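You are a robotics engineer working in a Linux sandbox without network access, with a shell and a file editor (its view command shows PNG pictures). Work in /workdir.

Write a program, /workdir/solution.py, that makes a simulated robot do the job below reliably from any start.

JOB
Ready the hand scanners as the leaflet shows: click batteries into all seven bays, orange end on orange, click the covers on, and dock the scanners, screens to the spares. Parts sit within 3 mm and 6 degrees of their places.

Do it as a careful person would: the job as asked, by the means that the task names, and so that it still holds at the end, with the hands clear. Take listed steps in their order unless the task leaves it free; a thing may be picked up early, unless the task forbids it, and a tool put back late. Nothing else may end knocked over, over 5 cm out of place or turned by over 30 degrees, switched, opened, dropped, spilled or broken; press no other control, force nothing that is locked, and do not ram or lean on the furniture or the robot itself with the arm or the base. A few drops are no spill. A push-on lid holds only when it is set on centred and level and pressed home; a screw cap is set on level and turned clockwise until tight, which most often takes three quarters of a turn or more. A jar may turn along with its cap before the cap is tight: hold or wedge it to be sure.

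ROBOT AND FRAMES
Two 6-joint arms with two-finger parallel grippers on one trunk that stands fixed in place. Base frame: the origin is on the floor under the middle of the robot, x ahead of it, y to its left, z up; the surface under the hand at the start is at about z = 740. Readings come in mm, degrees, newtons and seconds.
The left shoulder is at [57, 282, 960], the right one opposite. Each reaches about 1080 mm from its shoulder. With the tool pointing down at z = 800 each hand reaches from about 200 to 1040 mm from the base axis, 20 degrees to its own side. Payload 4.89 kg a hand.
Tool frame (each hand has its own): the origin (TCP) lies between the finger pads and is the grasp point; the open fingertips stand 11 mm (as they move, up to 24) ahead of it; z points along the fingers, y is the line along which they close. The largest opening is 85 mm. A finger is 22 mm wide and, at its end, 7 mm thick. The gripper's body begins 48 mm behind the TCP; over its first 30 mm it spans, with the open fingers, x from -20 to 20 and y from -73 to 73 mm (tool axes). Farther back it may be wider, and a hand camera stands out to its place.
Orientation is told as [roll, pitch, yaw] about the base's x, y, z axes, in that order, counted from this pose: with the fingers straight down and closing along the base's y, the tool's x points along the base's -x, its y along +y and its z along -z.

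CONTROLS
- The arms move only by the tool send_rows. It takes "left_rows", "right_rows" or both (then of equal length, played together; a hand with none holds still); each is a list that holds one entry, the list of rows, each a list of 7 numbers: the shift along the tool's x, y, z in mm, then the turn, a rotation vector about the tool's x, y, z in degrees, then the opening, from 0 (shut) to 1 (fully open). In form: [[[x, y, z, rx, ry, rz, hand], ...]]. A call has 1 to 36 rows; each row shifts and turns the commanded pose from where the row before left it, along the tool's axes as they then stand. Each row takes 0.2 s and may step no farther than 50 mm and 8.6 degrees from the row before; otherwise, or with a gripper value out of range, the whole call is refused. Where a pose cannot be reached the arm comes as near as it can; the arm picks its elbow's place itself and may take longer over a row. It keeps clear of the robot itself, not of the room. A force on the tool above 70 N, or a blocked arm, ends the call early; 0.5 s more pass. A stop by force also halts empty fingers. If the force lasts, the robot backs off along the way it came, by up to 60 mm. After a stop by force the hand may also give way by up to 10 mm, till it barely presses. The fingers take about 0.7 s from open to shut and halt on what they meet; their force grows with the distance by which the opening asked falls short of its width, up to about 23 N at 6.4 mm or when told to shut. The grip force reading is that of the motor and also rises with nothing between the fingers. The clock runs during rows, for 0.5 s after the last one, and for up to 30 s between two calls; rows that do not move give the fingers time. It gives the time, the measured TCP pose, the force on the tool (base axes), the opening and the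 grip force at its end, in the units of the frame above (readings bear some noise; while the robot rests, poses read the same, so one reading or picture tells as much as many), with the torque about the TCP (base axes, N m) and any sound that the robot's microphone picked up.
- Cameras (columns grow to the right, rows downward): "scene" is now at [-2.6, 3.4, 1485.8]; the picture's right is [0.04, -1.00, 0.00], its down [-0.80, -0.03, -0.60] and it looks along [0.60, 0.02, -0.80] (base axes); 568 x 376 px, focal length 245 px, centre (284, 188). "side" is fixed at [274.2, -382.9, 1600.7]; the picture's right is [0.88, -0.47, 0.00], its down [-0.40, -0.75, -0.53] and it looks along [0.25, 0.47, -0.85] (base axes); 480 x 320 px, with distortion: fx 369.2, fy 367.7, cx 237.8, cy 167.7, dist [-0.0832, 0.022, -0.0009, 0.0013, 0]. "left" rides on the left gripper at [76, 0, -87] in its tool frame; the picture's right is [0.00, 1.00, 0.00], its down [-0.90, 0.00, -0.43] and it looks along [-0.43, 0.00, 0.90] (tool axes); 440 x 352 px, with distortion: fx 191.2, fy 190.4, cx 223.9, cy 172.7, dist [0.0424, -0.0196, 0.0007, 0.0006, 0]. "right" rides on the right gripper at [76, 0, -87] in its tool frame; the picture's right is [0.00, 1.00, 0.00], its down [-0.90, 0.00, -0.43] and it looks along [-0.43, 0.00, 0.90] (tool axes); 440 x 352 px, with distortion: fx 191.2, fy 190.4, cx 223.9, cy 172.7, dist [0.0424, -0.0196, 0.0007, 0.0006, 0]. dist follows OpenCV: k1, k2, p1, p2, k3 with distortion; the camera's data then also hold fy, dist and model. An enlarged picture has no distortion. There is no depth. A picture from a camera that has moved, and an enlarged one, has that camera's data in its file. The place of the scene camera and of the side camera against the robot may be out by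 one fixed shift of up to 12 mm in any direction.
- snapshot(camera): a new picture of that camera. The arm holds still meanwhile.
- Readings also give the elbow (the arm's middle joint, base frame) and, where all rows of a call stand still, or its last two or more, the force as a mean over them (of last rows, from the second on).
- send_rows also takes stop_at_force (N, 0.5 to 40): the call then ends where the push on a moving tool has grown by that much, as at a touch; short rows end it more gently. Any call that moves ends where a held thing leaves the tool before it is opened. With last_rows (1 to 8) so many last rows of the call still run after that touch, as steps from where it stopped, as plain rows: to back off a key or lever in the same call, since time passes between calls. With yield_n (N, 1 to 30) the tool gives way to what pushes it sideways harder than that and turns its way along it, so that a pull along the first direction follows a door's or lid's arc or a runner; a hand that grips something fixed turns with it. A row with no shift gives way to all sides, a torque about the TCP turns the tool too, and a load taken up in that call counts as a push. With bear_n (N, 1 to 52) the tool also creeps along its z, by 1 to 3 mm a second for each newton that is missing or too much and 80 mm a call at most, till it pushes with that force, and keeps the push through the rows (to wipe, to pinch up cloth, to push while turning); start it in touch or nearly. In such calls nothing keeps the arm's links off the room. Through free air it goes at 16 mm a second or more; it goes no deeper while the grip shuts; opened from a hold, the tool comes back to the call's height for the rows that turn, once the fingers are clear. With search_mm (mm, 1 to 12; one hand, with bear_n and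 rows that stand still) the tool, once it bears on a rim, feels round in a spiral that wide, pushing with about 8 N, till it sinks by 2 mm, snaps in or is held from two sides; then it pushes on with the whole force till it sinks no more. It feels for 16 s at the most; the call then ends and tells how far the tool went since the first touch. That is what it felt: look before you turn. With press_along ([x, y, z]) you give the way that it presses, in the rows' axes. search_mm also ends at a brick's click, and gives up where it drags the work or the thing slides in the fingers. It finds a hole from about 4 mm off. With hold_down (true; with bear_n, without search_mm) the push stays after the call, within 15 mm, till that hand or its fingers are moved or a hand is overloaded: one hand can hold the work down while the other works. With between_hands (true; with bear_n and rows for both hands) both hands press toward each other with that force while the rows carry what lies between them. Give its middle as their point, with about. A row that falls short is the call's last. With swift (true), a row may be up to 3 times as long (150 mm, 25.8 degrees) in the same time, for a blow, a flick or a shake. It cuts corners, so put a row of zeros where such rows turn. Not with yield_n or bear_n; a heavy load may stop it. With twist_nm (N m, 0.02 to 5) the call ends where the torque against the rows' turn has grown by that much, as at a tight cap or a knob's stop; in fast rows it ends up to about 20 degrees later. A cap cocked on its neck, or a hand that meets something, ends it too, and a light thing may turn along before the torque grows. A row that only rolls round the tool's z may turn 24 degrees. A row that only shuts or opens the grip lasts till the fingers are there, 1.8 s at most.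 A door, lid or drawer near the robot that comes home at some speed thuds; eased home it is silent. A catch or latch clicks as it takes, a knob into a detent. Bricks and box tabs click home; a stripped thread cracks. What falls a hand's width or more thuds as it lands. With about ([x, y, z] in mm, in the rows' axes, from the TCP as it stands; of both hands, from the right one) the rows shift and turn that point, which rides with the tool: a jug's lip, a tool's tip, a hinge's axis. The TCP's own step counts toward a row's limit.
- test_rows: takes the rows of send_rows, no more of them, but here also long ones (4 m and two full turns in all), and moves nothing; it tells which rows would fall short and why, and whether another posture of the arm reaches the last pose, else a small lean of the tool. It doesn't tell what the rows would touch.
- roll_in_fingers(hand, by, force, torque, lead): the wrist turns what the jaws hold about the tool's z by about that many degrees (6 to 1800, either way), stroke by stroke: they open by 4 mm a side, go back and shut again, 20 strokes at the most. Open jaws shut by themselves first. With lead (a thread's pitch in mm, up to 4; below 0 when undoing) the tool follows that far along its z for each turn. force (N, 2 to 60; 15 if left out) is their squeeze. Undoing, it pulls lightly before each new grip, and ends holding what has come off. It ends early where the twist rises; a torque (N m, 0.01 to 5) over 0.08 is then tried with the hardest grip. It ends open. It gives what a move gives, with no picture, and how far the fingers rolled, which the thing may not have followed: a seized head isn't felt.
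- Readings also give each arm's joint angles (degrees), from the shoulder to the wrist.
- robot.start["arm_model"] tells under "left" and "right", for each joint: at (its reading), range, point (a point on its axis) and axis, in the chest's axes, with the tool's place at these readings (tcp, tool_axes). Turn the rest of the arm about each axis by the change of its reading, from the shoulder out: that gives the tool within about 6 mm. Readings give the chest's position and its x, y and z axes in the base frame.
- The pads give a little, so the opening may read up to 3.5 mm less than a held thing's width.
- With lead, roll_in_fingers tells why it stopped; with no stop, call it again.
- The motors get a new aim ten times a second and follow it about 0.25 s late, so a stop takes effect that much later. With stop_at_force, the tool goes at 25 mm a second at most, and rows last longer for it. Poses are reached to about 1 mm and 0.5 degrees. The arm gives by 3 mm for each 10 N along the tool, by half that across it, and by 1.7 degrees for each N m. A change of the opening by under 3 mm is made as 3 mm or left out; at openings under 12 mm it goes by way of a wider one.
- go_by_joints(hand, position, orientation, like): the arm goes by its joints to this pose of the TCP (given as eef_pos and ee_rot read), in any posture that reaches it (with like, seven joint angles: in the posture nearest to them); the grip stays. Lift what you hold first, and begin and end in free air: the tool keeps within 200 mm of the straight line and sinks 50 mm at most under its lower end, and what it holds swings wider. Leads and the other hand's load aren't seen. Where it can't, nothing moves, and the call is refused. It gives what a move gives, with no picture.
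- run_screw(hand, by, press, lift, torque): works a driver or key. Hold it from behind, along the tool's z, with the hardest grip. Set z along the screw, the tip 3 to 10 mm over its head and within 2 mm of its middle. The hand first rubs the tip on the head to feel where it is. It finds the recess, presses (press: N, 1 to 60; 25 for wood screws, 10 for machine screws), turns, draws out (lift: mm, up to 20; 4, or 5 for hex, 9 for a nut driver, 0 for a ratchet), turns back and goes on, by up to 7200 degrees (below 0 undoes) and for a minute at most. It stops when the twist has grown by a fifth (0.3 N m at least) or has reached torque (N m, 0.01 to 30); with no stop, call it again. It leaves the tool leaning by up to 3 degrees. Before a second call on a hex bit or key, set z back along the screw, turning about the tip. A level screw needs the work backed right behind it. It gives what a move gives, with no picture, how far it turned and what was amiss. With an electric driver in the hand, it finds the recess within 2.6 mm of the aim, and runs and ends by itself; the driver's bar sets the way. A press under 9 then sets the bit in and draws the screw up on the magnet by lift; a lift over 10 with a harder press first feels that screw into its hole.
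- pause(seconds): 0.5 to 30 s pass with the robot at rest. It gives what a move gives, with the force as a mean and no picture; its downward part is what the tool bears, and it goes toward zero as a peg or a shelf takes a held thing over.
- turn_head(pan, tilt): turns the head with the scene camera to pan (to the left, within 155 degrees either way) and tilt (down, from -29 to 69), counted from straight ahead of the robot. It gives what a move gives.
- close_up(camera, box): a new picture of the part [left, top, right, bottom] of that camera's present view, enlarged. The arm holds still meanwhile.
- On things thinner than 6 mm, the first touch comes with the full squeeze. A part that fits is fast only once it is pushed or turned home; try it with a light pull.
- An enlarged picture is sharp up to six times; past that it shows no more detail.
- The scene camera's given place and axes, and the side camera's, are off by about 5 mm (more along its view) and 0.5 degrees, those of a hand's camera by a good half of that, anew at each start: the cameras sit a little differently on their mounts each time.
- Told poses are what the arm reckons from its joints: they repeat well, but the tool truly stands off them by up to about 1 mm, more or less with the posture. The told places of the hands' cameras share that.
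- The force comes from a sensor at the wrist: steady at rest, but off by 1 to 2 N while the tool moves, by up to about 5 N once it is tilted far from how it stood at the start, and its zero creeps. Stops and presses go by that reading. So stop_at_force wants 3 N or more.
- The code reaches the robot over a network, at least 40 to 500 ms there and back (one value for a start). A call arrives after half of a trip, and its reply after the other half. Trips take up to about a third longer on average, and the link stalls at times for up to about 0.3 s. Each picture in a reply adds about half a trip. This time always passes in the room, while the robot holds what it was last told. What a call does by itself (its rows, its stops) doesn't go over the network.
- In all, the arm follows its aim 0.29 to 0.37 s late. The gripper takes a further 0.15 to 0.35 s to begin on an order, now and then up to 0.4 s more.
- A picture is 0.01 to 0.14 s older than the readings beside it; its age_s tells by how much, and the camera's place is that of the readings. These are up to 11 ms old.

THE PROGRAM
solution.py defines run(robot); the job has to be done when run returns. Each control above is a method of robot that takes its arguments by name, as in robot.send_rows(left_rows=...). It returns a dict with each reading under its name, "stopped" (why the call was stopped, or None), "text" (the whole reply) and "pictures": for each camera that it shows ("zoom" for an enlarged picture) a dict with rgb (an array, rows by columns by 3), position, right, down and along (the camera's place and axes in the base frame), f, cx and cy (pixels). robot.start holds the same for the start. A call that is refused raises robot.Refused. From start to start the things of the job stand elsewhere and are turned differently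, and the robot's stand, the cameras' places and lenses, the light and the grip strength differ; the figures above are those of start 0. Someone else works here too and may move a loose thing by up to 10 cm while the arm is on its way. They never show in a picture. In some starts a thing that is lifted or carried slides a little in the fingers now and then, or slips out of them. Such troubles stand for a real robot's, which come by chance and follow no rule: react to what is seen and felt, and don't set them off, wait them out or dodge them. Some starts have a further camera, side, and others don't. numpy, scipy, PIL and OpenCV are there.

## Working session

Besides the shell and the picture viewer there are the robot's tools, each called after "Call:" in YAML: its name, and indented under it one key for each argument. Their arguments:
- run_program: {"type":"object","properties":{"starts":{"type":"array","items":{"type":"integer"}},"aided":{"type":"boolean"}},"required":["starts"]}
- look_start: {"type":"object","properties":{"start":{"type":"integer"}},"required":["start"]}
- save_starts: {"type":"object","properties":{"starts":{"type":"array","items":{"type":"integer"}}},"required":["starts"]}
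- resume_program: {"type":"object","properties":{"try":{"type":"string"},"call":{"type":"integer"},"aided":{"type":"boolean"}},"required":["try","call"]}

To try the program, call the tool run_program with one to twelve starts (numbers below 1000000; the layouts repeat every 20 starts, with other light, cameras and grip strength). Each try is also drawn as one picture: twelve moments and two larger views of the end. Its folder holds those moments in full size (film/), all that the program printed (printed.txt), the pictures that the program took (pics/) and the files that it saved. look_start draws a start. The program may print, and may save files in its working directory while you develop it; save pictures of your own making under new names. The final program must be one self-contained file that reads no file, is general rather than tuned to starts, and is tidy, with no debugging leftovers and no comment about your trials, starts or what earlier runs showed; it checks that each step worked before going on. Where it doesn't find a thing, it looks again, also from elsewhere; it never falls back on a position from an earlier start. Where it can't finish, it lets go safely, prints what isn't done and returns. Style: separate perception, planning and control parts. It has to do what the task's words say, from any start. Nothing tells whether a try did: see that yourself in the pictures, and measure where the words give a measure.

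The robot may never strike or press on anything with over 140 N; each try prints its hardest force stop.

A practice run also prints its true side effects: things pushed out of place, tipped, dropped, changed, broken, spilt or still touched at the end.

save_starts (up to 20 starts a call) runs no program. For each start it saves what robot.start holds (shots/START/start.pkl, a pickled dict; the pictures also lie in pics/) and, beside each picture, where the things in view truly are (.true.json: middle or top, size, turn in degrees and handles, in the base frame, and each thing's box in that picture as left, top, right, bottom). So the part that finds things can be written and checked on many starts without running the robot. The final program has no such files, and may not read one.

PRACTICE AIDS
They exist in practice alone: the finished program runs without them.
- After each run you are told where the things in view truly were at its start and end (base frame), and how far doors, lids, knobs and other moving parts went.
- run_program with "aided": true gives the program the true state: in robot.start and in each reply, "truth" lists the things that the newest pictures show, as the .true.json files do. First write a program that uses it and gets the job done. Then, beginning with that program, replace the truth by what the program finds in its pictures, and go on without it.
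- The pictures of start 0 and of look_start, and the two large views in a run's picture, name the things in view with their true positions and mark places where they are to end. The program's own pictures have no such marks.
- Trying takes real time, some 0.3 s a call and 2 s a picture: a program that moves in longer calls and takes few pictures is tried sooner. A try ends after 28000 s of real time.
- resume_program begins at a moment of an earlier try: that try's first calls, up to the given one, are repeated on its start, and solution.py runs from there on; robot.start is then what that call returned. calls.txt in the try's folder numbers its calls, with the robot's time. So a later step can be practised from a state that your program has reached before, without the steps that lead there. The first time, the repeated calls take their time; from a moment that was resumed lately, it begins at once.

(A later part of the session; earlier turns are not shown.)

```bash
    points = carry(tool, points)
    gaps, tops = scene.obstacles(points, but)
    floors = np.where(gaps < 8, tops, 0).max(0).clip(TABLE + 12)
    return tool[2, 3] + 9 + (floors - points[:, 2]).max()


def crowding(scene, tool, points, but):
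    """A cost for a tool whose points come close to other things, or that leans out toward the leaflet."""
    points = carry(tool, points)
    gaps, tops = scene.obstacles(points, but)
    heights = points[:, 2] - tops
    gap = np.maximum(gaps[1:], 4 * heights[1:]).min()
    camera, wrist = carry(tool, [CAMERA, (0, 0, -250)])[:, 0] - scene.cradle.pose[0, 3]
    return 25 * max(0.0, 4 - gap) + 100 * max(0.0, -heights[0].min()) + 2 * max(0.0, camera - 70, wrist - 200)


def tool_pose(x, y, z, yaw=0.0, pitch=0.0):
    return lying(x, y, z, yaw) @ turn(y=pitch) @ FINGERS_DOWN


def viewpoint(target, distance, yaw, pitch):
    """The tool's pose at which its camera looks at the target point from that distance."""
    tool = tool_pose(0, 0, 0, yaw, pitch)
    return shift(*(target - carry(tool, CAMERA + distance * SIGHT_LINE))) @ tool


def lookouts(scene, arm, place):
    """Three poses high over the table from which the camera sees the place from different sides."""
    for ahead, aside in ((55, 120), (-70, 0), (55, -120)):
        farthest = min(place[0], scene.cradle.pose[0, 3] + 5) + ahead
        poses = [tool_pose(farthest - back, place[1] + aside, TABLE + 205) for back in range(0, 180, 30)]
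        yield next((pose for pose in poses if arm.strain(pose) < math.inf), poses[-1])


def over_part(grasp):
    """Where the camera sees the whole part before the fingers go down to it."""
    return grasp @ shift(-18, 0, -64)


def over_seat(kind, tool):
    """Where the camera sees both the seat and the part in the fingers."""
    return shift(z=DOCK_DEPTH + 20) @ tool if kind is SCANNER else shift(z=26) @ tool @ shift(x=-46)


# ======================================================================================
# Planning: grips and transfers
# ======================================================================================

FINGER_GAP = 3.0
WIDE_GAP = 9.0
TIP_HEIGHTS = {BATTERY: 5.5, COVER: 4.0, SCANNER: 4.0}
FACES = [turn(), turn(x=180), turn(x=90), turn(x=-90), turn(y=90), turn(y=-90)]

Hold = namedtuple("Hold", "side grip")
# twin: the turn in the seat of a part that fits either way round; holds: one, or two with the
# part's pose at the meeting of the hands.
Transfer = namedtuple("Transfer", "cost part seat twin holds meeting")


class Grip:
    """The tool's pose in a part's frame, the width between the fingers, and a cost for a poor grip."""

    def __init__(self, tool, width, cost=0.0):
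        self.tool, self.width, self.cost = tool, width, cost


def face_grips(kind, face):
    """The grips from above on a part that is turned by face: across or along, at its middle or to a side."""
    low, high = bulk(kind)
    width, length, height = np.abs(face[:3, :3]) @ (high - low)
    frame = shift(*(low + high) / 2) @ inverse(face) @ shift(z=max(TIP_HEIGHTS[kind], height - 30) - height / 2)
    for span, other, yaws in ((width, length, (90, -90)), (length, width, (0, 180))):
        for yaw, aside in product(yaws, (0, -6, 6) if other > 50 else (0,)):
            if span + 2 * WIDE_GAP < 85:
                tool = frame @ turn(z=yaw) @ shift(aside, 0, fingertip_lead(span)) @ FINGERS_DOWN
                yield Grip(tool, round(span, 1), 2 * abs(aside) + 50 * (span > other))


# A scanner is docked by its black end, with the camera on the side of the screen. The tool leans
# so that it reaches the docks and sees the whole scanner.
DOCKING_GRIP = Grip(shift(0, 63, 11) @ turn(x=90) @ turn(z=-90) @ turn(y=-20), 56.0)
SEATING_GRIPS = {BATTERY: list(face_grips(BATTERY, FACES[0])), COVER: list(face_grips(COVER, FACES[0])),
                 SCANNER: [DOCKING_GRIP]}
GRIPS = {kind: grips + [grip for face in FACES[kind is not SCANNER:] for grip in face_grips(kind, face)]
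         for kind, grips in SEATING_GRIPS.items()}


def takings(scene, arms, part):
    """The cost of each hold by which the part can be taken from where it lies."""
    costs = {}
    for grip in GRIPS[part.kind]:
        grasp = part.pose @ grip.tool
        if grasp[2, 2] < -0.6:
            cost = crowding(scene, grasp, hand_points(grip.width + 2 * FINGER_GAP), part)
            cost += grip.cost + 200 * (1 + grasp[2, 2]) + 100 * part.failed_grips.count(grip)
            costs.update({Hold(side, grip): cost + arms[side].strain(grasp, over_part(grasp)) for side in SIDES})
    return {hold: cost for hold, cost in costs.items() if cost < math.inf}


def puttings(arms, seat):
    """Each hold by which a part can be put into the seat, as (cost, hold, twin)."""
    twins = (turn(), turn(z=180)) if seat.kind is COVER else (turn(),)
    ways = [(arms[side].strain(tool, over_seat(seat.kind, tool)), Hold(side, grip), twin)
            for side, grip, twin in product(SIDES, SEATING_GRIPS[seat.kind], twins)
            for tool in [seat.pose @ twin @ grip.tool]]
    return [way for way in ways if way[0] < math.inf]


@lru_cache(maxsize=None)
def clash(first, second):
    """Whether two hands with these grips on one part would touch each other."""
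    points = np.vstack([hand_points(second.width + 2 * gap) for gap in (0, WIDE_GAP)])
    points = carry(inverse(first.tool) @ second.tool, points)
    boxes = gripper_boxes(first.width) + gripper_boxes(first.width + 2 * WIDE_GAP) + WRIST_BOXES
    return any(np.all((points + 4 > low) & (points - 4 < high), 1).any() for low, high in boxes)


def meeting(scene, arms, part, holds):
    """The cost and the part's pose for the easiest, lowest meeting of the hands before the cradle."""
    left, right = (hold.grip for hold in sorted(holds, key=lambda hold: hold.side))
    if clash(left, right):
        return math.inf, None
    across = right.tool[:3, 2] - left.tool[:3, 2]
    downward = right.tool[:3, 2] + left.tool[:3, 2] - 0.01 * (right.tool[:3, 0] + left.tool[:3, 0])
    facing = np.eye(4)
    facing[1, :3] = across / np.linalg.norm(across)
    facing[0, :3] = np.cross(downward, across) / np.linalg.norm(np.cross(downward, across))
    facing[2, :3] = np.cross(facing[0, :3], facing[1, :3])
    points = np.vstack([lattice(*bulk(part.kind), 6)] + [carry(grip.tool @ shift(z=-back), hand_points(grip.width))
                                                         for grip in (left, right) for back in (0, 60)])
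    options = []
    for (aside, before), (yaw, tip), roll in product(((100, 185), (-20, 185), (40, lane(scene) + 50)),
                                                     ((0, 0), (25, 10), (-25, -10)), (0, 35, -35)):
        pose = shift(*carry(scene.cradle.pose, (aside, -before, 0))) @ turn(z=yaw) @ turn(x=tip) @ turn(y=roll)
        pose = pose @ facing @ shift(*-part.kind.middle)
        pose = at_height(pose, clear_height(scene, pose, points, part) + 8)
        strain = sum(arms[side].strain(pose @ grip.tool, pose @ grip.tool @ shift(z=-90)) for side, grip in holds)
        options.append((strain + carry(pose, part.kind.middle)[2] - TABLE, pose))
    return min(options, key=lambda option: option[0])


def transfers(scene, arms, part, seats):
    """For each seat, the easiest way to bring the part there; it changes hands only where it has to."""
    taking = takings(scene, arms, part)
    meet = lru_cache(maxsize=None)(lambda *holds: meeting(scene, arms, part, holds))
    for seat, putting in seats.items():
        best = min((Transfer(taking[hold] + cost, part, seat, twin, [hold], None)
                    for cost, hold, twin in putting if hold in taking),
                   key=lambda way: way.cost, default=Transfer(math.inf, part, seat, None, [], None))
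        pairs = [(taking[first] + cost + 200, (first, second), twin) for first in taking
                 for cost, second, twin in putting if first.side != second.side]
        for cost, holds, twin in sorted(pairs, key=lambda pair: pair[0]):
            if cost + 100 < best.cost and cost + meet(*holds)[0] < best.cost:
                best = Transfer(cost + meet(*holds)[0], part, seat, twin, holds, meet(*holds)[1])
        yield best._replace(cost=best.cost + apart(part.pose, seat.pose) / 20)


def next_transfer(scene, arms, kind, side):
    """What to bring where next, such that all seats get a part in reach.

    First comes a part that lies askew or, of the scanners, one beside the docks; then one that
    lies free, and one for the hand of that side.
    """
    def urgency(way):
        beside = kind is SCANNER and carry(inverse(scene.cradle.pose), way.part.middle)[1] > -100
        return way.part.lies_flat, not beside, way.cost > 150, way.holds[0].side != side, way.cost

    seats = {seat: puttings(arms, seat) for seat in scene.vacant(kind)}
    table = [list(transfers(scene, arms, part, seats)) for part in scene.lying(kind)]
    pairs = zip(*linear_sum_assignment([[min(way.cost, 1e6) for way in row] for row in table]))
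    ways = [table[part][seat] for part, seat in pairs if table[part][seat].holds]
    if not ways:
        raise Trouble(f"no {kind.name} can be brought to its place")
    return min(ways, key=urgency)


def resting_place(scene, arm, tool, opening, part, held):
    """The tool's pose at which it sets the part down on a free spot of the table."""
    face = min(FACES, key=lambda face: (face @ inverse(held))[2, 2])
    rest = shift(z=TABLE - carry(face, lattice(*bulk(part.kind)))[:, 2].min()) @ face @ inverse(held)
    points = hand_points(opening, part, held)
    goals = [lying(*spot, 0, yaw) @ rest for spot in scene.spots for yaw in range(0, 360, 45)]
    return min(goals, key=lambda goal: 3 * crowding(scene, shift(z=1) @ goal, points, part) + arm.strain(goal)
               + np.linalg.norm(difference(tool, goal)) / 10)
'''
open('/workdir/src/d_plan.py','w').write(head+kin+rest)
E
cat > src/e_control.py <<'E'


# ======================================================================================
# Control: the hands
# ======================================================================================

FULL_OPENING = 85.0
PARKED = {"left": tool_pose(400, 640, 1020), "right": tool_pose(400, -640, 1020)}


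class Link:
    """The robot, with its latest readings and the clicks that were heard."""

    def __init__(self, robot):
        self.robot = robot
        self.readings = dict(robot.start)
        self.clicks = 0

    def call(self, control, **arguments):
        try:
            reply = getattr(self.robot, control)(**arguments)
        except self.robot.Refused as refusal:
            raise Trouble(f"{control} was refused: {refusal}") from refusal
        self.readings.update(reply)
        self.clicks += any(word in str(reply.get("heard", "")) for word in ("snap", "click"))
        #DBG{
        CALLS[0] += 1
        extra = [l for l in reply['text'].split('\n') if l and not l.startswith(('left_', 'right_', 'time_s', 'chest', 'head ', 'truth'))]
        side = 'left' if 'left_rows' in arguments else 'right'
        if control == 'send_rows':
            r = reply
            log('%3d t%.0f' % (CALLS[0], r['time_s']), side[0], len(arguments[side + '_rows'][0]), {k: v for k, v in arguments.items() if 'rows' not in k and k != 'press_along'} or '', r[side + '_eef_pos'], r[side + '_ee_rot'], 'F', r[side + '_force'], 'w', r[side + '_grip_width'], r[side + '_gripper_force'], [e[:150] for e in extra if 'as much as was asked' not in e and 'joints allow' not in e] or '')
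        #DBG}
        return reply

    def close_up(self, camera, box):
        return self.call("close_up", camera=camera, box=[int(v) for v in box])["pictures"]["zoom"]


class Hand:
    """One arm with its gripper and camera. Moves start from the measured pose."""

    def __init__(self, link, side, scene):
        self.link, self.side, self.scene = link, side, scene
        start = link.robot.start
        chest = shift(*start["chest position"])
        chest[:3, :3] = Rotation.from_matrix(np.transpose(start["chest axes"])).as_matrix()
        self.arm = Kinematics(start["arm_model"][side], chest)
        self.mount = inverse(self.pose) @ told_pose(start["pictures"][side])
        self.whole_picture = start["pictures"][side]
        self.opening = FULL_OPENING
        self.part = self.grip = self.held = None

    def reading(self, name):
        return self.link.readings[f"{self.side}_{name}"]

    @property
    def pose(self):
        pose = shift(*self.reading("eef_pos"))
        pose[:3, :3] = Rotation.from_euler("xyz", self.reading("ee_rot"), degrees=True).as_matrix()
        return pose @ FINGERS_DOWN

    @property
    def width(self):
        return self.reading("grip_width")

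    def check_hold(self):
        """Note where the held part is, and whether it is still there."""
        if self.part:
            self.part.pose = self.pose @ self.held
            if self.width < self.grip.width - 5:
                name, self.part = self.part.kind.name, None
                raise Trouble(f"the {name} slipped out of the {self.side} hand")

    def send(self, poses, step=45.0, still=2, **options):
        """Go straight from pose to pose and stand still. Returns why it stopped early, if it did."""
        rows, at = [], self.pose
        for goal in poses:
            way = difference(at, goal)
            count = math.ceil(max(np.linalg.norm(way[:3]) / step, np.linalg.norm(way[3:]) / 8.4) - 1e-3)
            rows += [[*turn(*-way[3:] * k / count)[:3, :3] @ way[:3] / count, *way[3:] / count] for k in range(count)]
            at = goal
        rows = [[*map(float, row), self.opening / FULL_OPENING] for row in rows + [[0] * 6] * still]
        for first in range(0, len(rows), 36):
            stopped = self.link.call("send_rows", **{f"{self.side}_rows": [rows[first:first + 36]]}, **options)["stopped"]
            self.check_hold()
            if stopped:
                return stopped
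        return None

    def move(self, *poses, step=45.0):
        """Go through free air and check the arrival."""
        stopped = self.send(poses, step)
        miss = difference(self.pose, poses[-1])
        if stopped or np.linalg.norm(miss[:3]) > 14 or np.linalg.norm(miss[3:]) > 4:
            raise Trouble(f"the {self.side} hand did not get through: {stopped or 'out of reach'}")

    def travel(self, goal):
        """Go to the goal over the things on the table. A part is kept low, and stops short of a lower goal."""
        points = hand_points(max(self.width, self.opening), self.part, self.held)

        def lowest(pose):
            return max(clear_height(self.scene, pose, points, self.part), 0 if self.part else FREE_HEIGHT)

        joints = np.array(self.reading("joint angles"))[self.arm.moving]
        end = at_height(goal, max(goal[2, 3], lowest(goal))) if self.part else goal
        self.move(*route(self.scene, self.arm, joints, self.pose, goal, lowest), end)

    def park(self):
        if apart(self.pose, PARKED[self.side]) > 30:
            self.travel(PARKED[self.side])

    def settle(self, goal, tolerance):
        """Nudge the tool till it stands at the goal: its joints stick a little."""
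        for gain in (1.0, 0.6, 0.6, 0.6, 0.6):
            miss = difference(self.pose, goal)
            if max(np.abs((goal - self.pose)[:2, 3]).max(), abs(miss[5]), np.abs(miss[3:5]).max() / 2) < tolerance:
                return
            self.move(self.pose @ nudge(gain * miss))

    def feel(self, goal, step=4.0):
        """Go to the goal slowly and stop at a touch. Returns whether there was one."""
        return bool(self.send([goal], step, still=1, stop_at_force=5))

    def press(self, force):
        """Push straight down with the force."""
        down = (self.pose[:3, :3].T @ (0, 0, -1)).tolist()
        self.send([], still=12, bear_n=force, press_along=down)

    def take(self, part, grip):
        """Bring the open fingers round the part and shut them on it."""
        grasp = part.pose @ grip.tool
        before = grasp @ shift(z=-44)
        self.move(before)
        self.settle(before, 0.8)
        if self.feel(grasp, 5) and difference(self.pose, grasp)[2] > 2.5:
            part.failed_grips.append(grip)
            raise Trouble(f"something is in the way of the fingers at the {part.kind.name}")
        self.opening = 0.0
        self.send([], still=1)
        for _ in range(2):
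            if self.width > grip.width + 2:
                self.send([], still=3)
        if not grip.width - 4 < self.width <= grip.width + 2:
            raise Trouble(f"the {self.side} hand missed the {part.kind.name}")
        self.part, self.grip, self.held = part, grip, inverse(grip.tool)

    def let_go(self, gap=FINGER_GAP + 1, back=45.0):
        """Open the fingers by the gap on either side and draw them back."""
        self.part, self.opening = None, float(min(max(self.opening, self.width + 2 * gap), FULL_OPENING))
        self.send([], still=1)
        if self.send([self.pose @ shift(z=-back)], 15):
            raise Trouble(f"the {self.side} hand is caught")

    def look(self, point, zoom):
        """An enlarged view of what lies round the point."""
        camera = self.pose @ self.mount
        size = np.array(self.whole_picture["rgb"].shape[1::-1])
        half = size / (2 * zoom)
        middle = np.clip(View(self.whole_picture, camera).project(point), half, size - half)
        picture = self.link.close_up(self.side, [*np.round(middle - half), *np.round(middle + half)])
        keep(self.side, picture, tool=self.pose, mount=self.mount, w=self.width, held=self.held if self.part else None)  #DBG
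        self.check_hold()
        return View(picture, camera, [(self.pose, *box) for box in gripper_boxes(self.width)])


# ======================================================================================
# Control: the job
# ======================================================================================

ATTEMPTS = 8
ZOOMS = {BATTERY: 2.0, COVER: 2.0, SCANNER: 1.5}
LINE_UP_HEIGHTS = {BATTERY: 7.0, COVER: 13.0, SCANNER: DOCK_DEPTH + 6}
PUSHES = {BATTERY: (21, 27), COVER: (21, 27), SCANNER: (12, 20)}


class Job:
    def __init__(self, robot):
        self.link, self.scene = Link(robot), Scene()
        self.hands = {side: Hand(self.link, side, self.scene) for side in SIDES}
        self.arms = {side: hand.arm for side, hand in self.hands.items()}
        self.side = "right"
        self.pan = 0
        self.overview_error = np.eye(4)

    def work(self):
        self.attempt(self.take_stock)
        for side in SIDES:
            self.attempt(lambda: self.calibrate(side))
        self.assemble()

    def assemble(self):
        for kind in (BATTERY, COVER, SCANNER):
            while self.scene.vacant(kind):
                self.attempt(lambda: self.bring(kind))
        self.attempt(self.clear_hands)

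    def attempt(self, step):
        """Do the step; after trouble clear the hands, look at the table anew and try again."""
        for tried in range(ATTEMPTS):
            try:
                if tried and self.scene.first_view:
                    self.clear_hands()
                    self.scene.review(self.overview())
                return step()
            except Trouble as trouble:
                print(f"Trouble: {trouble}.")
                log('TROUBLE', trouble)  #DBG
        raise Trouble("too many troubles")

    # ---- getting about

    def use(self, side):
        """The hand of that side, with the other one out of its way."""
        self.side = side
        self.hands["left" if side == "right" else "right"].park()
        return self.hands[side]

    def clear_hands(self):
        """Lay down what is held, draw the hands back and park them."""
        for hand in sorted(self.hands.values(), key=lambda hand: hand.part is not None):
            if hand.part:
                self.lay_down(hand)
            if apart(hand.pose, PARKED[hand.side]) > 30:
                hand.let_go()
                hand.park()

    def lay_down(self, hand):
        opening = hand.width + 2 * FINGER_GAP
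        goal = resting_place(self.scene, hand.arm, hand.pose, opening, hand.part, hand.held)
        hand.travel(goal)
        hand.feel(shift(z=-5) @ goal)

    # ---- looking

    def overview(self):
        """The whole table as the head's camera sees it, pieced together from enlarged pictures."""
        self.link.call("turn_head", pan=self.pan, tilt=51)
        height, width = self.link.robot.start["pictures"]["scene"]["rgb"].shape[:2]
        across, down = width // 4, height // 4
        tiles = [[self.link.close_up("scene", (left, top, left + across, top + down))
                  for left in range(across // 2, 3 * across, across)] for top in (down, 2 * down)]
        picture = dict(tiles[0][0], rgb=np.vstack([np.hstack([tile["rgb"] for tile in row]) for row in tiles]))
        keep('survey', picture, error=self.overview_error)  #DBG
        return View(picture, self.overview_error @ told_pose(picture))

    def take_stock(self):
        for hand in self.hands.values():
            hand.park()
        try:
            self.scene.begin(self.overview())
        except Trouble:
            self.pan = -25 if self.pan > 0 else self.pan + 25
            raise
        log('SURVEY', fmt(self.scene.cradle.pose), *['\n   ' + p.kind.name + fmt(p.pose) for p in self.scene.loose])  #DBG

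    def calibrate(self, side):
        """Find how the hand's camera sits on its mount, from views of the cradle's empty bays."""
        if self.scene.cradle.strayed:
            self.search(self.scene.cradle)
        hand, cradle = self.use(side), self.scene.cradle.pose
        target, views = carry(cradle, (0, -38, 16)), []
        for distance, yaw, pitch in ((180, 75, 10), (235, 0, 0), (180, 0, 20), (180, -75, 10)):
            goal = viewpoint(target, distance, yaw, pitch)
            if hand.arm.strain(goal) < math.inf:
                hand.travel(goal)
                views.append(hand.look(target, 1.4))
        self.scene.cradle.strayed = True
        error, cradle = calibrate(views, cradle)
        self.scene.cradle.strayed = False
        hand.mount = hand.mount @ error
        self.overview_error = self.scene.correct(cradle) @ self.overview_error

    def search(self, part):
        """Look for a stray from three sides at each place where it may be."""
        for place in self.scene.hints(part):
            log('SEARCH', part.kind.name, np.round(place))  #DBG
            hand, views = self.use("left" if place[1] > 0 else "right"), []
            hand.opening = FULL_OPENING
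            for goal in lookouts(self.scene, hand.arm, place):
                hand.travel(goal)
                views.append(hand.look(place, 600 / (160 + part.kind.size.max())))
            keep('search', {}, kind=part.kind.name, things=[(t.kind.name, t.pose) for t in self.scene.things()])  #DBG
            if self.scene.recognise(part, views):
                return
        raise Trouble(f"a {part.kind.name} is not to be found")

    # ---- handling

    def bring(self, kind):
        """Bring one part of the kind to its place."""
        for part in self.scene.strays():
            self.search(part)
        way = next_transfer(self.scene, self.arms, kind, self.side)
        log('PICK', kind.name, fmt(way.part.pose), round(way.cost), [(h.side, fmt(h.grip.tool)) for h in way.holds])  #DBG
        hand = self.pick(way.part, way.holds[0])
        if way.meeting is not None:
            hand = self.hand_over(hand, way.holds[1], way.meeting)
        self.place(hand, way.seat, way.twin)

    def pick(self, part, hold):
        """Look at the part from close by, take it and lift it."""
        hand, grip = self.use(hold.side), hold.grip
        hand.opening = grip.width + 2 * FINGER_GAP
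        hand.travel(over_part(part.pose @ grip.tool))
        part.strayed = True
        if not part.searched:
            part.pose = sight(hand.look(part.middle, ZOOMS[part.kind]), part)
        hand.take(part, grip)
        hand.move(shift(z=20) @ hand.pose, step=10)
        return hand

    def hand_over(self, giver, hold, place):
        """Pass the part to the other hand, which takes it by another face."""
        taker, part = self.hands[hold.side], giver.part
        log('OFFER', fmt(place))  #DBG
        giver.travel(place @ inverse(giver.held))
        taker.opening = hold.grip.width + 2 * WIDE_GAP
        taker.travel(part.pose @ hold.grip.tool @ shift(z=-90))
        held = sight_held(giver.look(part.middle, ZOOMS[part.kind]), part.kind, giver.pose, giver.held)
        giver.held = giver.held if held is None else held
        giver.check_hold()
        taker.take(part, hold.grip)
        giver.let_go(WIDE_GAP, 70)
        self.use(hold.side)
        return taker

    def place(self, hand, seat, twin):
        """Bring the held part over its seat, look at both, push it home and let go."""
        part, kind = hand.part, seat.kind
        log('PLACE', fmt(seat.pose))  #DBG
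        for _ in range(3):
            hand.travel(over_seat(kind, seat.pose @ twin @ inverse(hand.held)))
            view = hand.look((part.middle + carry(seat.pose, kind.middle)) / 2, ZOOMS[kind])
            held = sight_held(view, kind, hand.pose, hand.held)
            if held is None:
                raise Trouble(f"the {kind.name} sits askew in the fingers")
            hand.held = held
            view.blockers.append((hand.pose @ held, kind.box[0] - 1, kind.box[1] + 1))
            self.scene.sight_host(view, seat)
            if self.push_home(hand, seat.pose @ twin):
                seat.filled, part.pose, part.strayed = True, seat.pose, False
                self.scene.loose.remove(part)
                hand.let_go()
                return
            hand.send([shift(z=25) @ hand.pose], 8)
        raise Trouble(f"the {kind.name} does not go home")

    def push_home(self, hand, seat):
        """Line the held part up over its seat, lower it and push. Returns whether it went home."""
        def home():
            if kind is SCANNER:
                return hand.part.pose[2, 3] - seat[2, 3] < 3.5
            return self.link.clicks > clicks

        kind, clicks = hand.part.kind, self.link.clicks
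        above = shift(z=LINE_UP_HEIGHTS[kind]) @ seat @ inverse(hand.held)
        hand.move(at_height(above, hand.pose[2, 3]), above, step=20)
        hand.settle(above, 0.35)
        log('   lined', np.round(difference(seat, hand.pose @ hand.held), 2).tolist())  #DBG
        hand.feel(shift(z=-LINE_UP_HEIGHTS[kind] - 3) @ hand.pose, 3)
        log('   touch', np.round(difference(seat, hand.pose @ hand.held), 2).tolist())  #DBG
        for force in PUSHES[kind]:
            hand.press(force)
            log('   pressed', np.round(difference(seat, hand.pose @ hand.held), 2).tolist())  #DBG
            if home():
                return True
        return False


def run(robot):
    job = Job(robot)
    try:
        job.work()
    except Trouble:
        print("Not done.")
E
cat > src/z_dbg.py <<'E'


# ---- practice only: checkpoints
import os
_NAMES = {id(v): k for k, v in list(globals().items()) if isinstance(v, (type, Kind)) and k[0] != '_' and k not in ('Rotation', 'product')}
class _P(pickle.Pickler):
    def persistent_id(self, o):
        if o is self.robot: return 'robot'
        if isinstance(o, (type, Kind)): return _NAMES.get(id(o))
class _U(pickle.Unpickler):
    def persistent_load(self, k): return self.robot if k == 'robot' else globals()[k]
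class _Robot:
    def __init__(self, robot, start): self._r, self.start = robot, start
    def __getattr__(self, k): return getattr(self._r, k)
View.__getstate__ = lambda s: dict(s.__dict__, image=cv2.imencode('.png', s.image.astype(np.uint8))[1])
View.__setstate__ = lambda s, d: s.__dict__.update(d, image=cv2.imdecode(d['image'], 1).astype(np.float32))
_attempt = Job.attempt
def attempt(self, step, **kw):
    sc = self.scene
    if sc.first_view and len(sc.loose) in (13, 6, 3) and os.path.exists('/workdir/CHECK'):
        p = _P(open('%03d.ckpt' % CALLS[0], 'wb')); p.robot = self.link.robot
        p.dump((self, dict(self.link.robot.start)))
    return _attempt(self, step, **kw)
Job.attempt = attempt
_run = run
def restore(robot, path):
    u = _U(open(path, 'rb')); u.robot = robot
    job, start = u.load(); job.link.robot = _Robot(robot, start); job.link.readings.update(robot.start)
    CALLS[0] = int(os.path.basename(path)[:3])
    return job
def run(robot):
    if robot.start['time_s'] < 1: return _run(robot)
    job = restore(robot, open('/workdir/RESUME').read().strip())
    try:
        if 'practice' in globals(): practice(job)
        else: job.assemble()
    except Trouble as t: print('Not done', t)
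E
touch CHECK; python3 build.py
cat > p3.py <<'E'
exec(open('h.py').read())
from lay import layout
names={'cradle':'charging cradle','scanner':'hand scanner','battery':'scanner battery','cover':'battery cover'}
def arms_of(i):
    st=pickle.load(open(f'shots/{i}/start.pkl','rb'))
    chest=shift(*st['chest position']); chest[:3,:3]=Rotation.from_matrix(np.transpose(st['chest axes'])).as_matrix()
    return {s:Kinematics(st['arm_model'][s],chest) for s in SIDES}
def scene_of(i):
    pic=pickle.load(open(f'survey/{i}.pkl','rb')); sc=Scene(); sc.begin(View(pic,told_pose(pic))); return sc
if __name__=='__main__':
  for i in map(int,sys.argv[1:]):
    t=time.time(); sc=scene_of(i); arms=arms_of(i); t1=time.time()
    cv2.imwrite(f'tmp/fg{i:02d}.png',np.where((sc.foreign_gaps<0)[...,None],(0,0,255),sc.first_view.image[...,::-1]).astype(np.uint8)[::3,::3])
    out=[]; side='right'
    for kind in (BATTERY,COVER,SCANNER):
        while sc.vacant(kind):
            w=next_transfer(sc,arms,kind,side); side=w.holds[-1].side
            out.append(''.join(h.side[0] for h in w.holds)+('*' if w.holds[0].grip.cost>=50 else '')+str(round(w.cost))+(f'@{carry(w.meeting,kind.middle)[2]-TABLE:.0f}' if w.meeting is not None else ''))
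            w.seat.filled=True; w.part.pose=w.seat.pose; sc.loose.remove(w.part)
    print(i,len(sc.spots),' '.join(out),'| %.0f %.0f s'%(t1-t,time.time()-t1),flush=True)
E
python3 p3.py 0 1
```

```text
1500 lines
0 13 r38 r40 r42 r43 r44 l34 l41 l*115 l119 r36 rl359@94 rl361@94 rl369@94 | 7 10 s
1 13 r25 r35 r37 r37 l32 l35 l44 l30 r24 r34 lr364@94 rl367@94 lr365@94 | 7 12 s
```

```bash
cd /workdir; ls; wc -l src/*.py; cat build.py; cat src/a_head.py src/z_dbg.py
```

```text
CHECK
ba0.py
build.py
d1.py
d2.py
d3.py
h.py
k1.py
k2.py
lay.py
lib0.py
m1.py
m2.py
m3.py
mont.py
p1.py
p2.py
p3.py
pics
r1.py
r2.py
r3.py
r4.py
runs
shots
show.py
solution.py
src
start0
survey
t_mask.py
tmp
tmp.png
tmp2.png
vis0.py
  114 src/a_head.py
  457 src/b_percept.py
  212 src/c_scene.py
  304 src/d_plan.py
  376 src/e_control.py
   42 src/k_kin.py
   37 src/z_dbg.py
 1542 total
import sys, re
src=''.join(open('/workdir/src/'+f+'.py').read() for f in ('a_head','b_percept','c_scene','d_plan','e_control'))
args=sys.argv[1:]
if 'final' in args:
    src=re.sub(r'[ ]*#DBG\{\n.*?#DBG\}\n','',src,flags=re.S)
    src=''.join(l for l in src.splitlines(True) if not l.rstrip().endswith('#DBG'))
if 'final' not in args: src+=open('/workdir/src/z_dbg.py').read()
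for a in args:
    if a.endswith('.py'): src+=open('/workdir/src/'+a).read()
open('/workdir/solution.py','w').write(src)
compile(src,'solution.py','exec'); print(len(src.splitlines()),'lines')
"""Ready the hand scanners: batteries into all seven bays, covers on, scanners docked.

Lengths are in mm, angles in degrees, forces in N. A pose is a 4 x 4 matrix, in the base frame
unless its name says otherwise. A part's frame has its origin in the middle of its underside,
x across the part, y toward its orange end (the cradle's: toward the docks) and z up.
"""
import math
from collections import namedtuple
from functools import lru_cache
from itertools import product

import cv2
import numpy as np
from scipy.ndimage import binary_fill_holes, distance_transform_edt, maximum_filter1d
from scipy.optimize import least_squares, linear_sum_assignment
from scipy.spatial.transform import Rotation

SIDES = ("left", "right")
TABLE = 740.0


class Trouble(Exception):
    """A step did not go as planned."""
#DBG{
import pickle, time
LOG = open('log.txt', 'w')
CALLS = [0]
def log(*a):
    print(*a, file=LOG, flush=True)
def fmt(p):
    if isinstance(p, tuple): return fmt(p[0]) + ' sup %.2f n %d' % p[1:]
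    return '[%.1f %.1f %.1f | %.1f %.1f %.1f]' % (*p[:3, 3], *Rotation.from_matrix(p[:3, :3]).as_euler('xyz', degrees=True))
def keep(name, picture, **more):
    name = '%03d_%s' % (CALLS[0], name)
    pickle.dump(dict(picture, **more), open(name + '.pkl', 'wb'))
#DBG}


# ======================================================================================
# Geometry
# ======================================================================================

def shift(x=0.0, y=0.0, z=0.0):
    pose = np.eye(4)
    pose[:3, 3] = x, y, z
    return pose


def turn(x=0.0, y=0.0, z=0.0):
    """The pose turned by the rotation vector (x, y, z)."""
    pose = np.eye(4)
    pose[:3, :3] = Rotation.from_rotvec(np.radians([x, y, z])).as_matrix()
    return pose


def nudge(six):
    return shift(*six[:3]) @ turn(*six[3:])


def difference(a, b):
    """Shift and rotation vector that lead from pose a to pose b, in a's axes."""
    step = inverse(a) @ b
    return np.r_[step[:3, 3], np.degrees(Rotation.from_matrix(step[:3, :3]).as_rotvec())]


def inverse(pose):
    back = np.eye(4)
    back[:3, :3] = pose[:3, :3].T
    back[:3, 3] = -pose[:3, :3].T @ pose[:3, 3]
    return back


def carry(pose, points):
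    return np.asarray(points, float) @ pose[:3, :3].T + pose[:3, 3]


def lying(x, y, z, yaw):
    return shift(x, y, z) @ turn(z=yaw)


def yaw_of(pose):
    """The turn about the vertical of a level part or of a tool that points down."""
    return math.degrees(math.atan2(-pose[0, 1], pose[1, 1]))


def wrap(angle):
    return (angle + 180.0) % 360.0 - 180.0


def apart(a, b):
    """Horizontal distance between two poses."""
    return float(np.linalg.norm(a[:2, 3] - b[:2, 3]))


def at_height(pose, z):
    return shift(z=z - pose[2, 3]) @ pose


def lattice(low, high, count=2):
    """Points all through a box: with a count of two, its corners."""
    return np.array(list(product(*np.linspace(low, high, count).T)))


def levelled(pose):
    return lying(*pose[:2, 3], TABLE, yaw_of(pose))


FINGERS_DOWN = np.diag([-1.0, 1.0, -1.0, 1.0])


def fingertip_lead(opening):
    """How far the fingertips stand ahead of the TCP: the fingers swing on 57.5 mm links."""
    return math.sqrt(57.5 ** 2 - (opening / 2 - 5.6) ** 2) - 33.1



# ---- practice only: checkpoints
import os
_NAMES = {id(v): k for k, v in list(globals().items()) if isinstance(v, (type, Kind)) and k[0] != '_' and k not in ('Rotation', 'product')}
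class _P(pickle.Pickler):
    def persistent_id(self, o):
        if o is self.robot: return 'robot'
        if isinstance(o, (type, Kind)): return _NAMES.get(id(o))
class _U(pickle.Unpickler):
    def persistent_load(self, k): return self.robot if k == 'robot' else globals()[k]
class _Robot:
    def __init__(self, robot, start): self._r, self.start = robot, start
    def __getattr__(self, k): return getattr(self._r, k)
View.__getstate__ = lambda s: dict(s.__dict__, image=cv2.imencode('.png', s.image.astype(np.uint8))[1])
View.__setstate__ = lambda s, d: s.__dict__.update(d, image=cv2.imdecode(d['image'], 1).astype(np.float32))
_attempt = Job.attempt
def attempt(self, step, **kw):
    sc = self.scene
    if sc.first_view and len(sc.loose) in (13, 6, 3) and os.path.exists('/workdir/CHECK'):
        p = _P(open('%03d.ckpt' % CALLS[0], 'wb')); p.robot = self.link.robot
        p.dump((self, dict(self.link.robot.start)))
    return _attempt(self, step, **kw)
Job.attempt = attempt
_run = run
def restore(robot, path):
    u = _U(open(path, 'rb')); u.robot = robot
    job, start = u.load(); job.link.robot = _Robot(robot, start); job.link.readings.update(robot.start)
    CALLS[0] = int(os.path.basename(path)[:3])
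    return job
def run(robot):
    if robot.start['time_s'] < 1: return _run(robot)
    job = restore(robot, open('/workdir/RESUME').read().strip())
    try:
        if 'practice' in globals(): practice(job)
        else: job.assemble()
    except Trouble as t: print('Not done', t)
```

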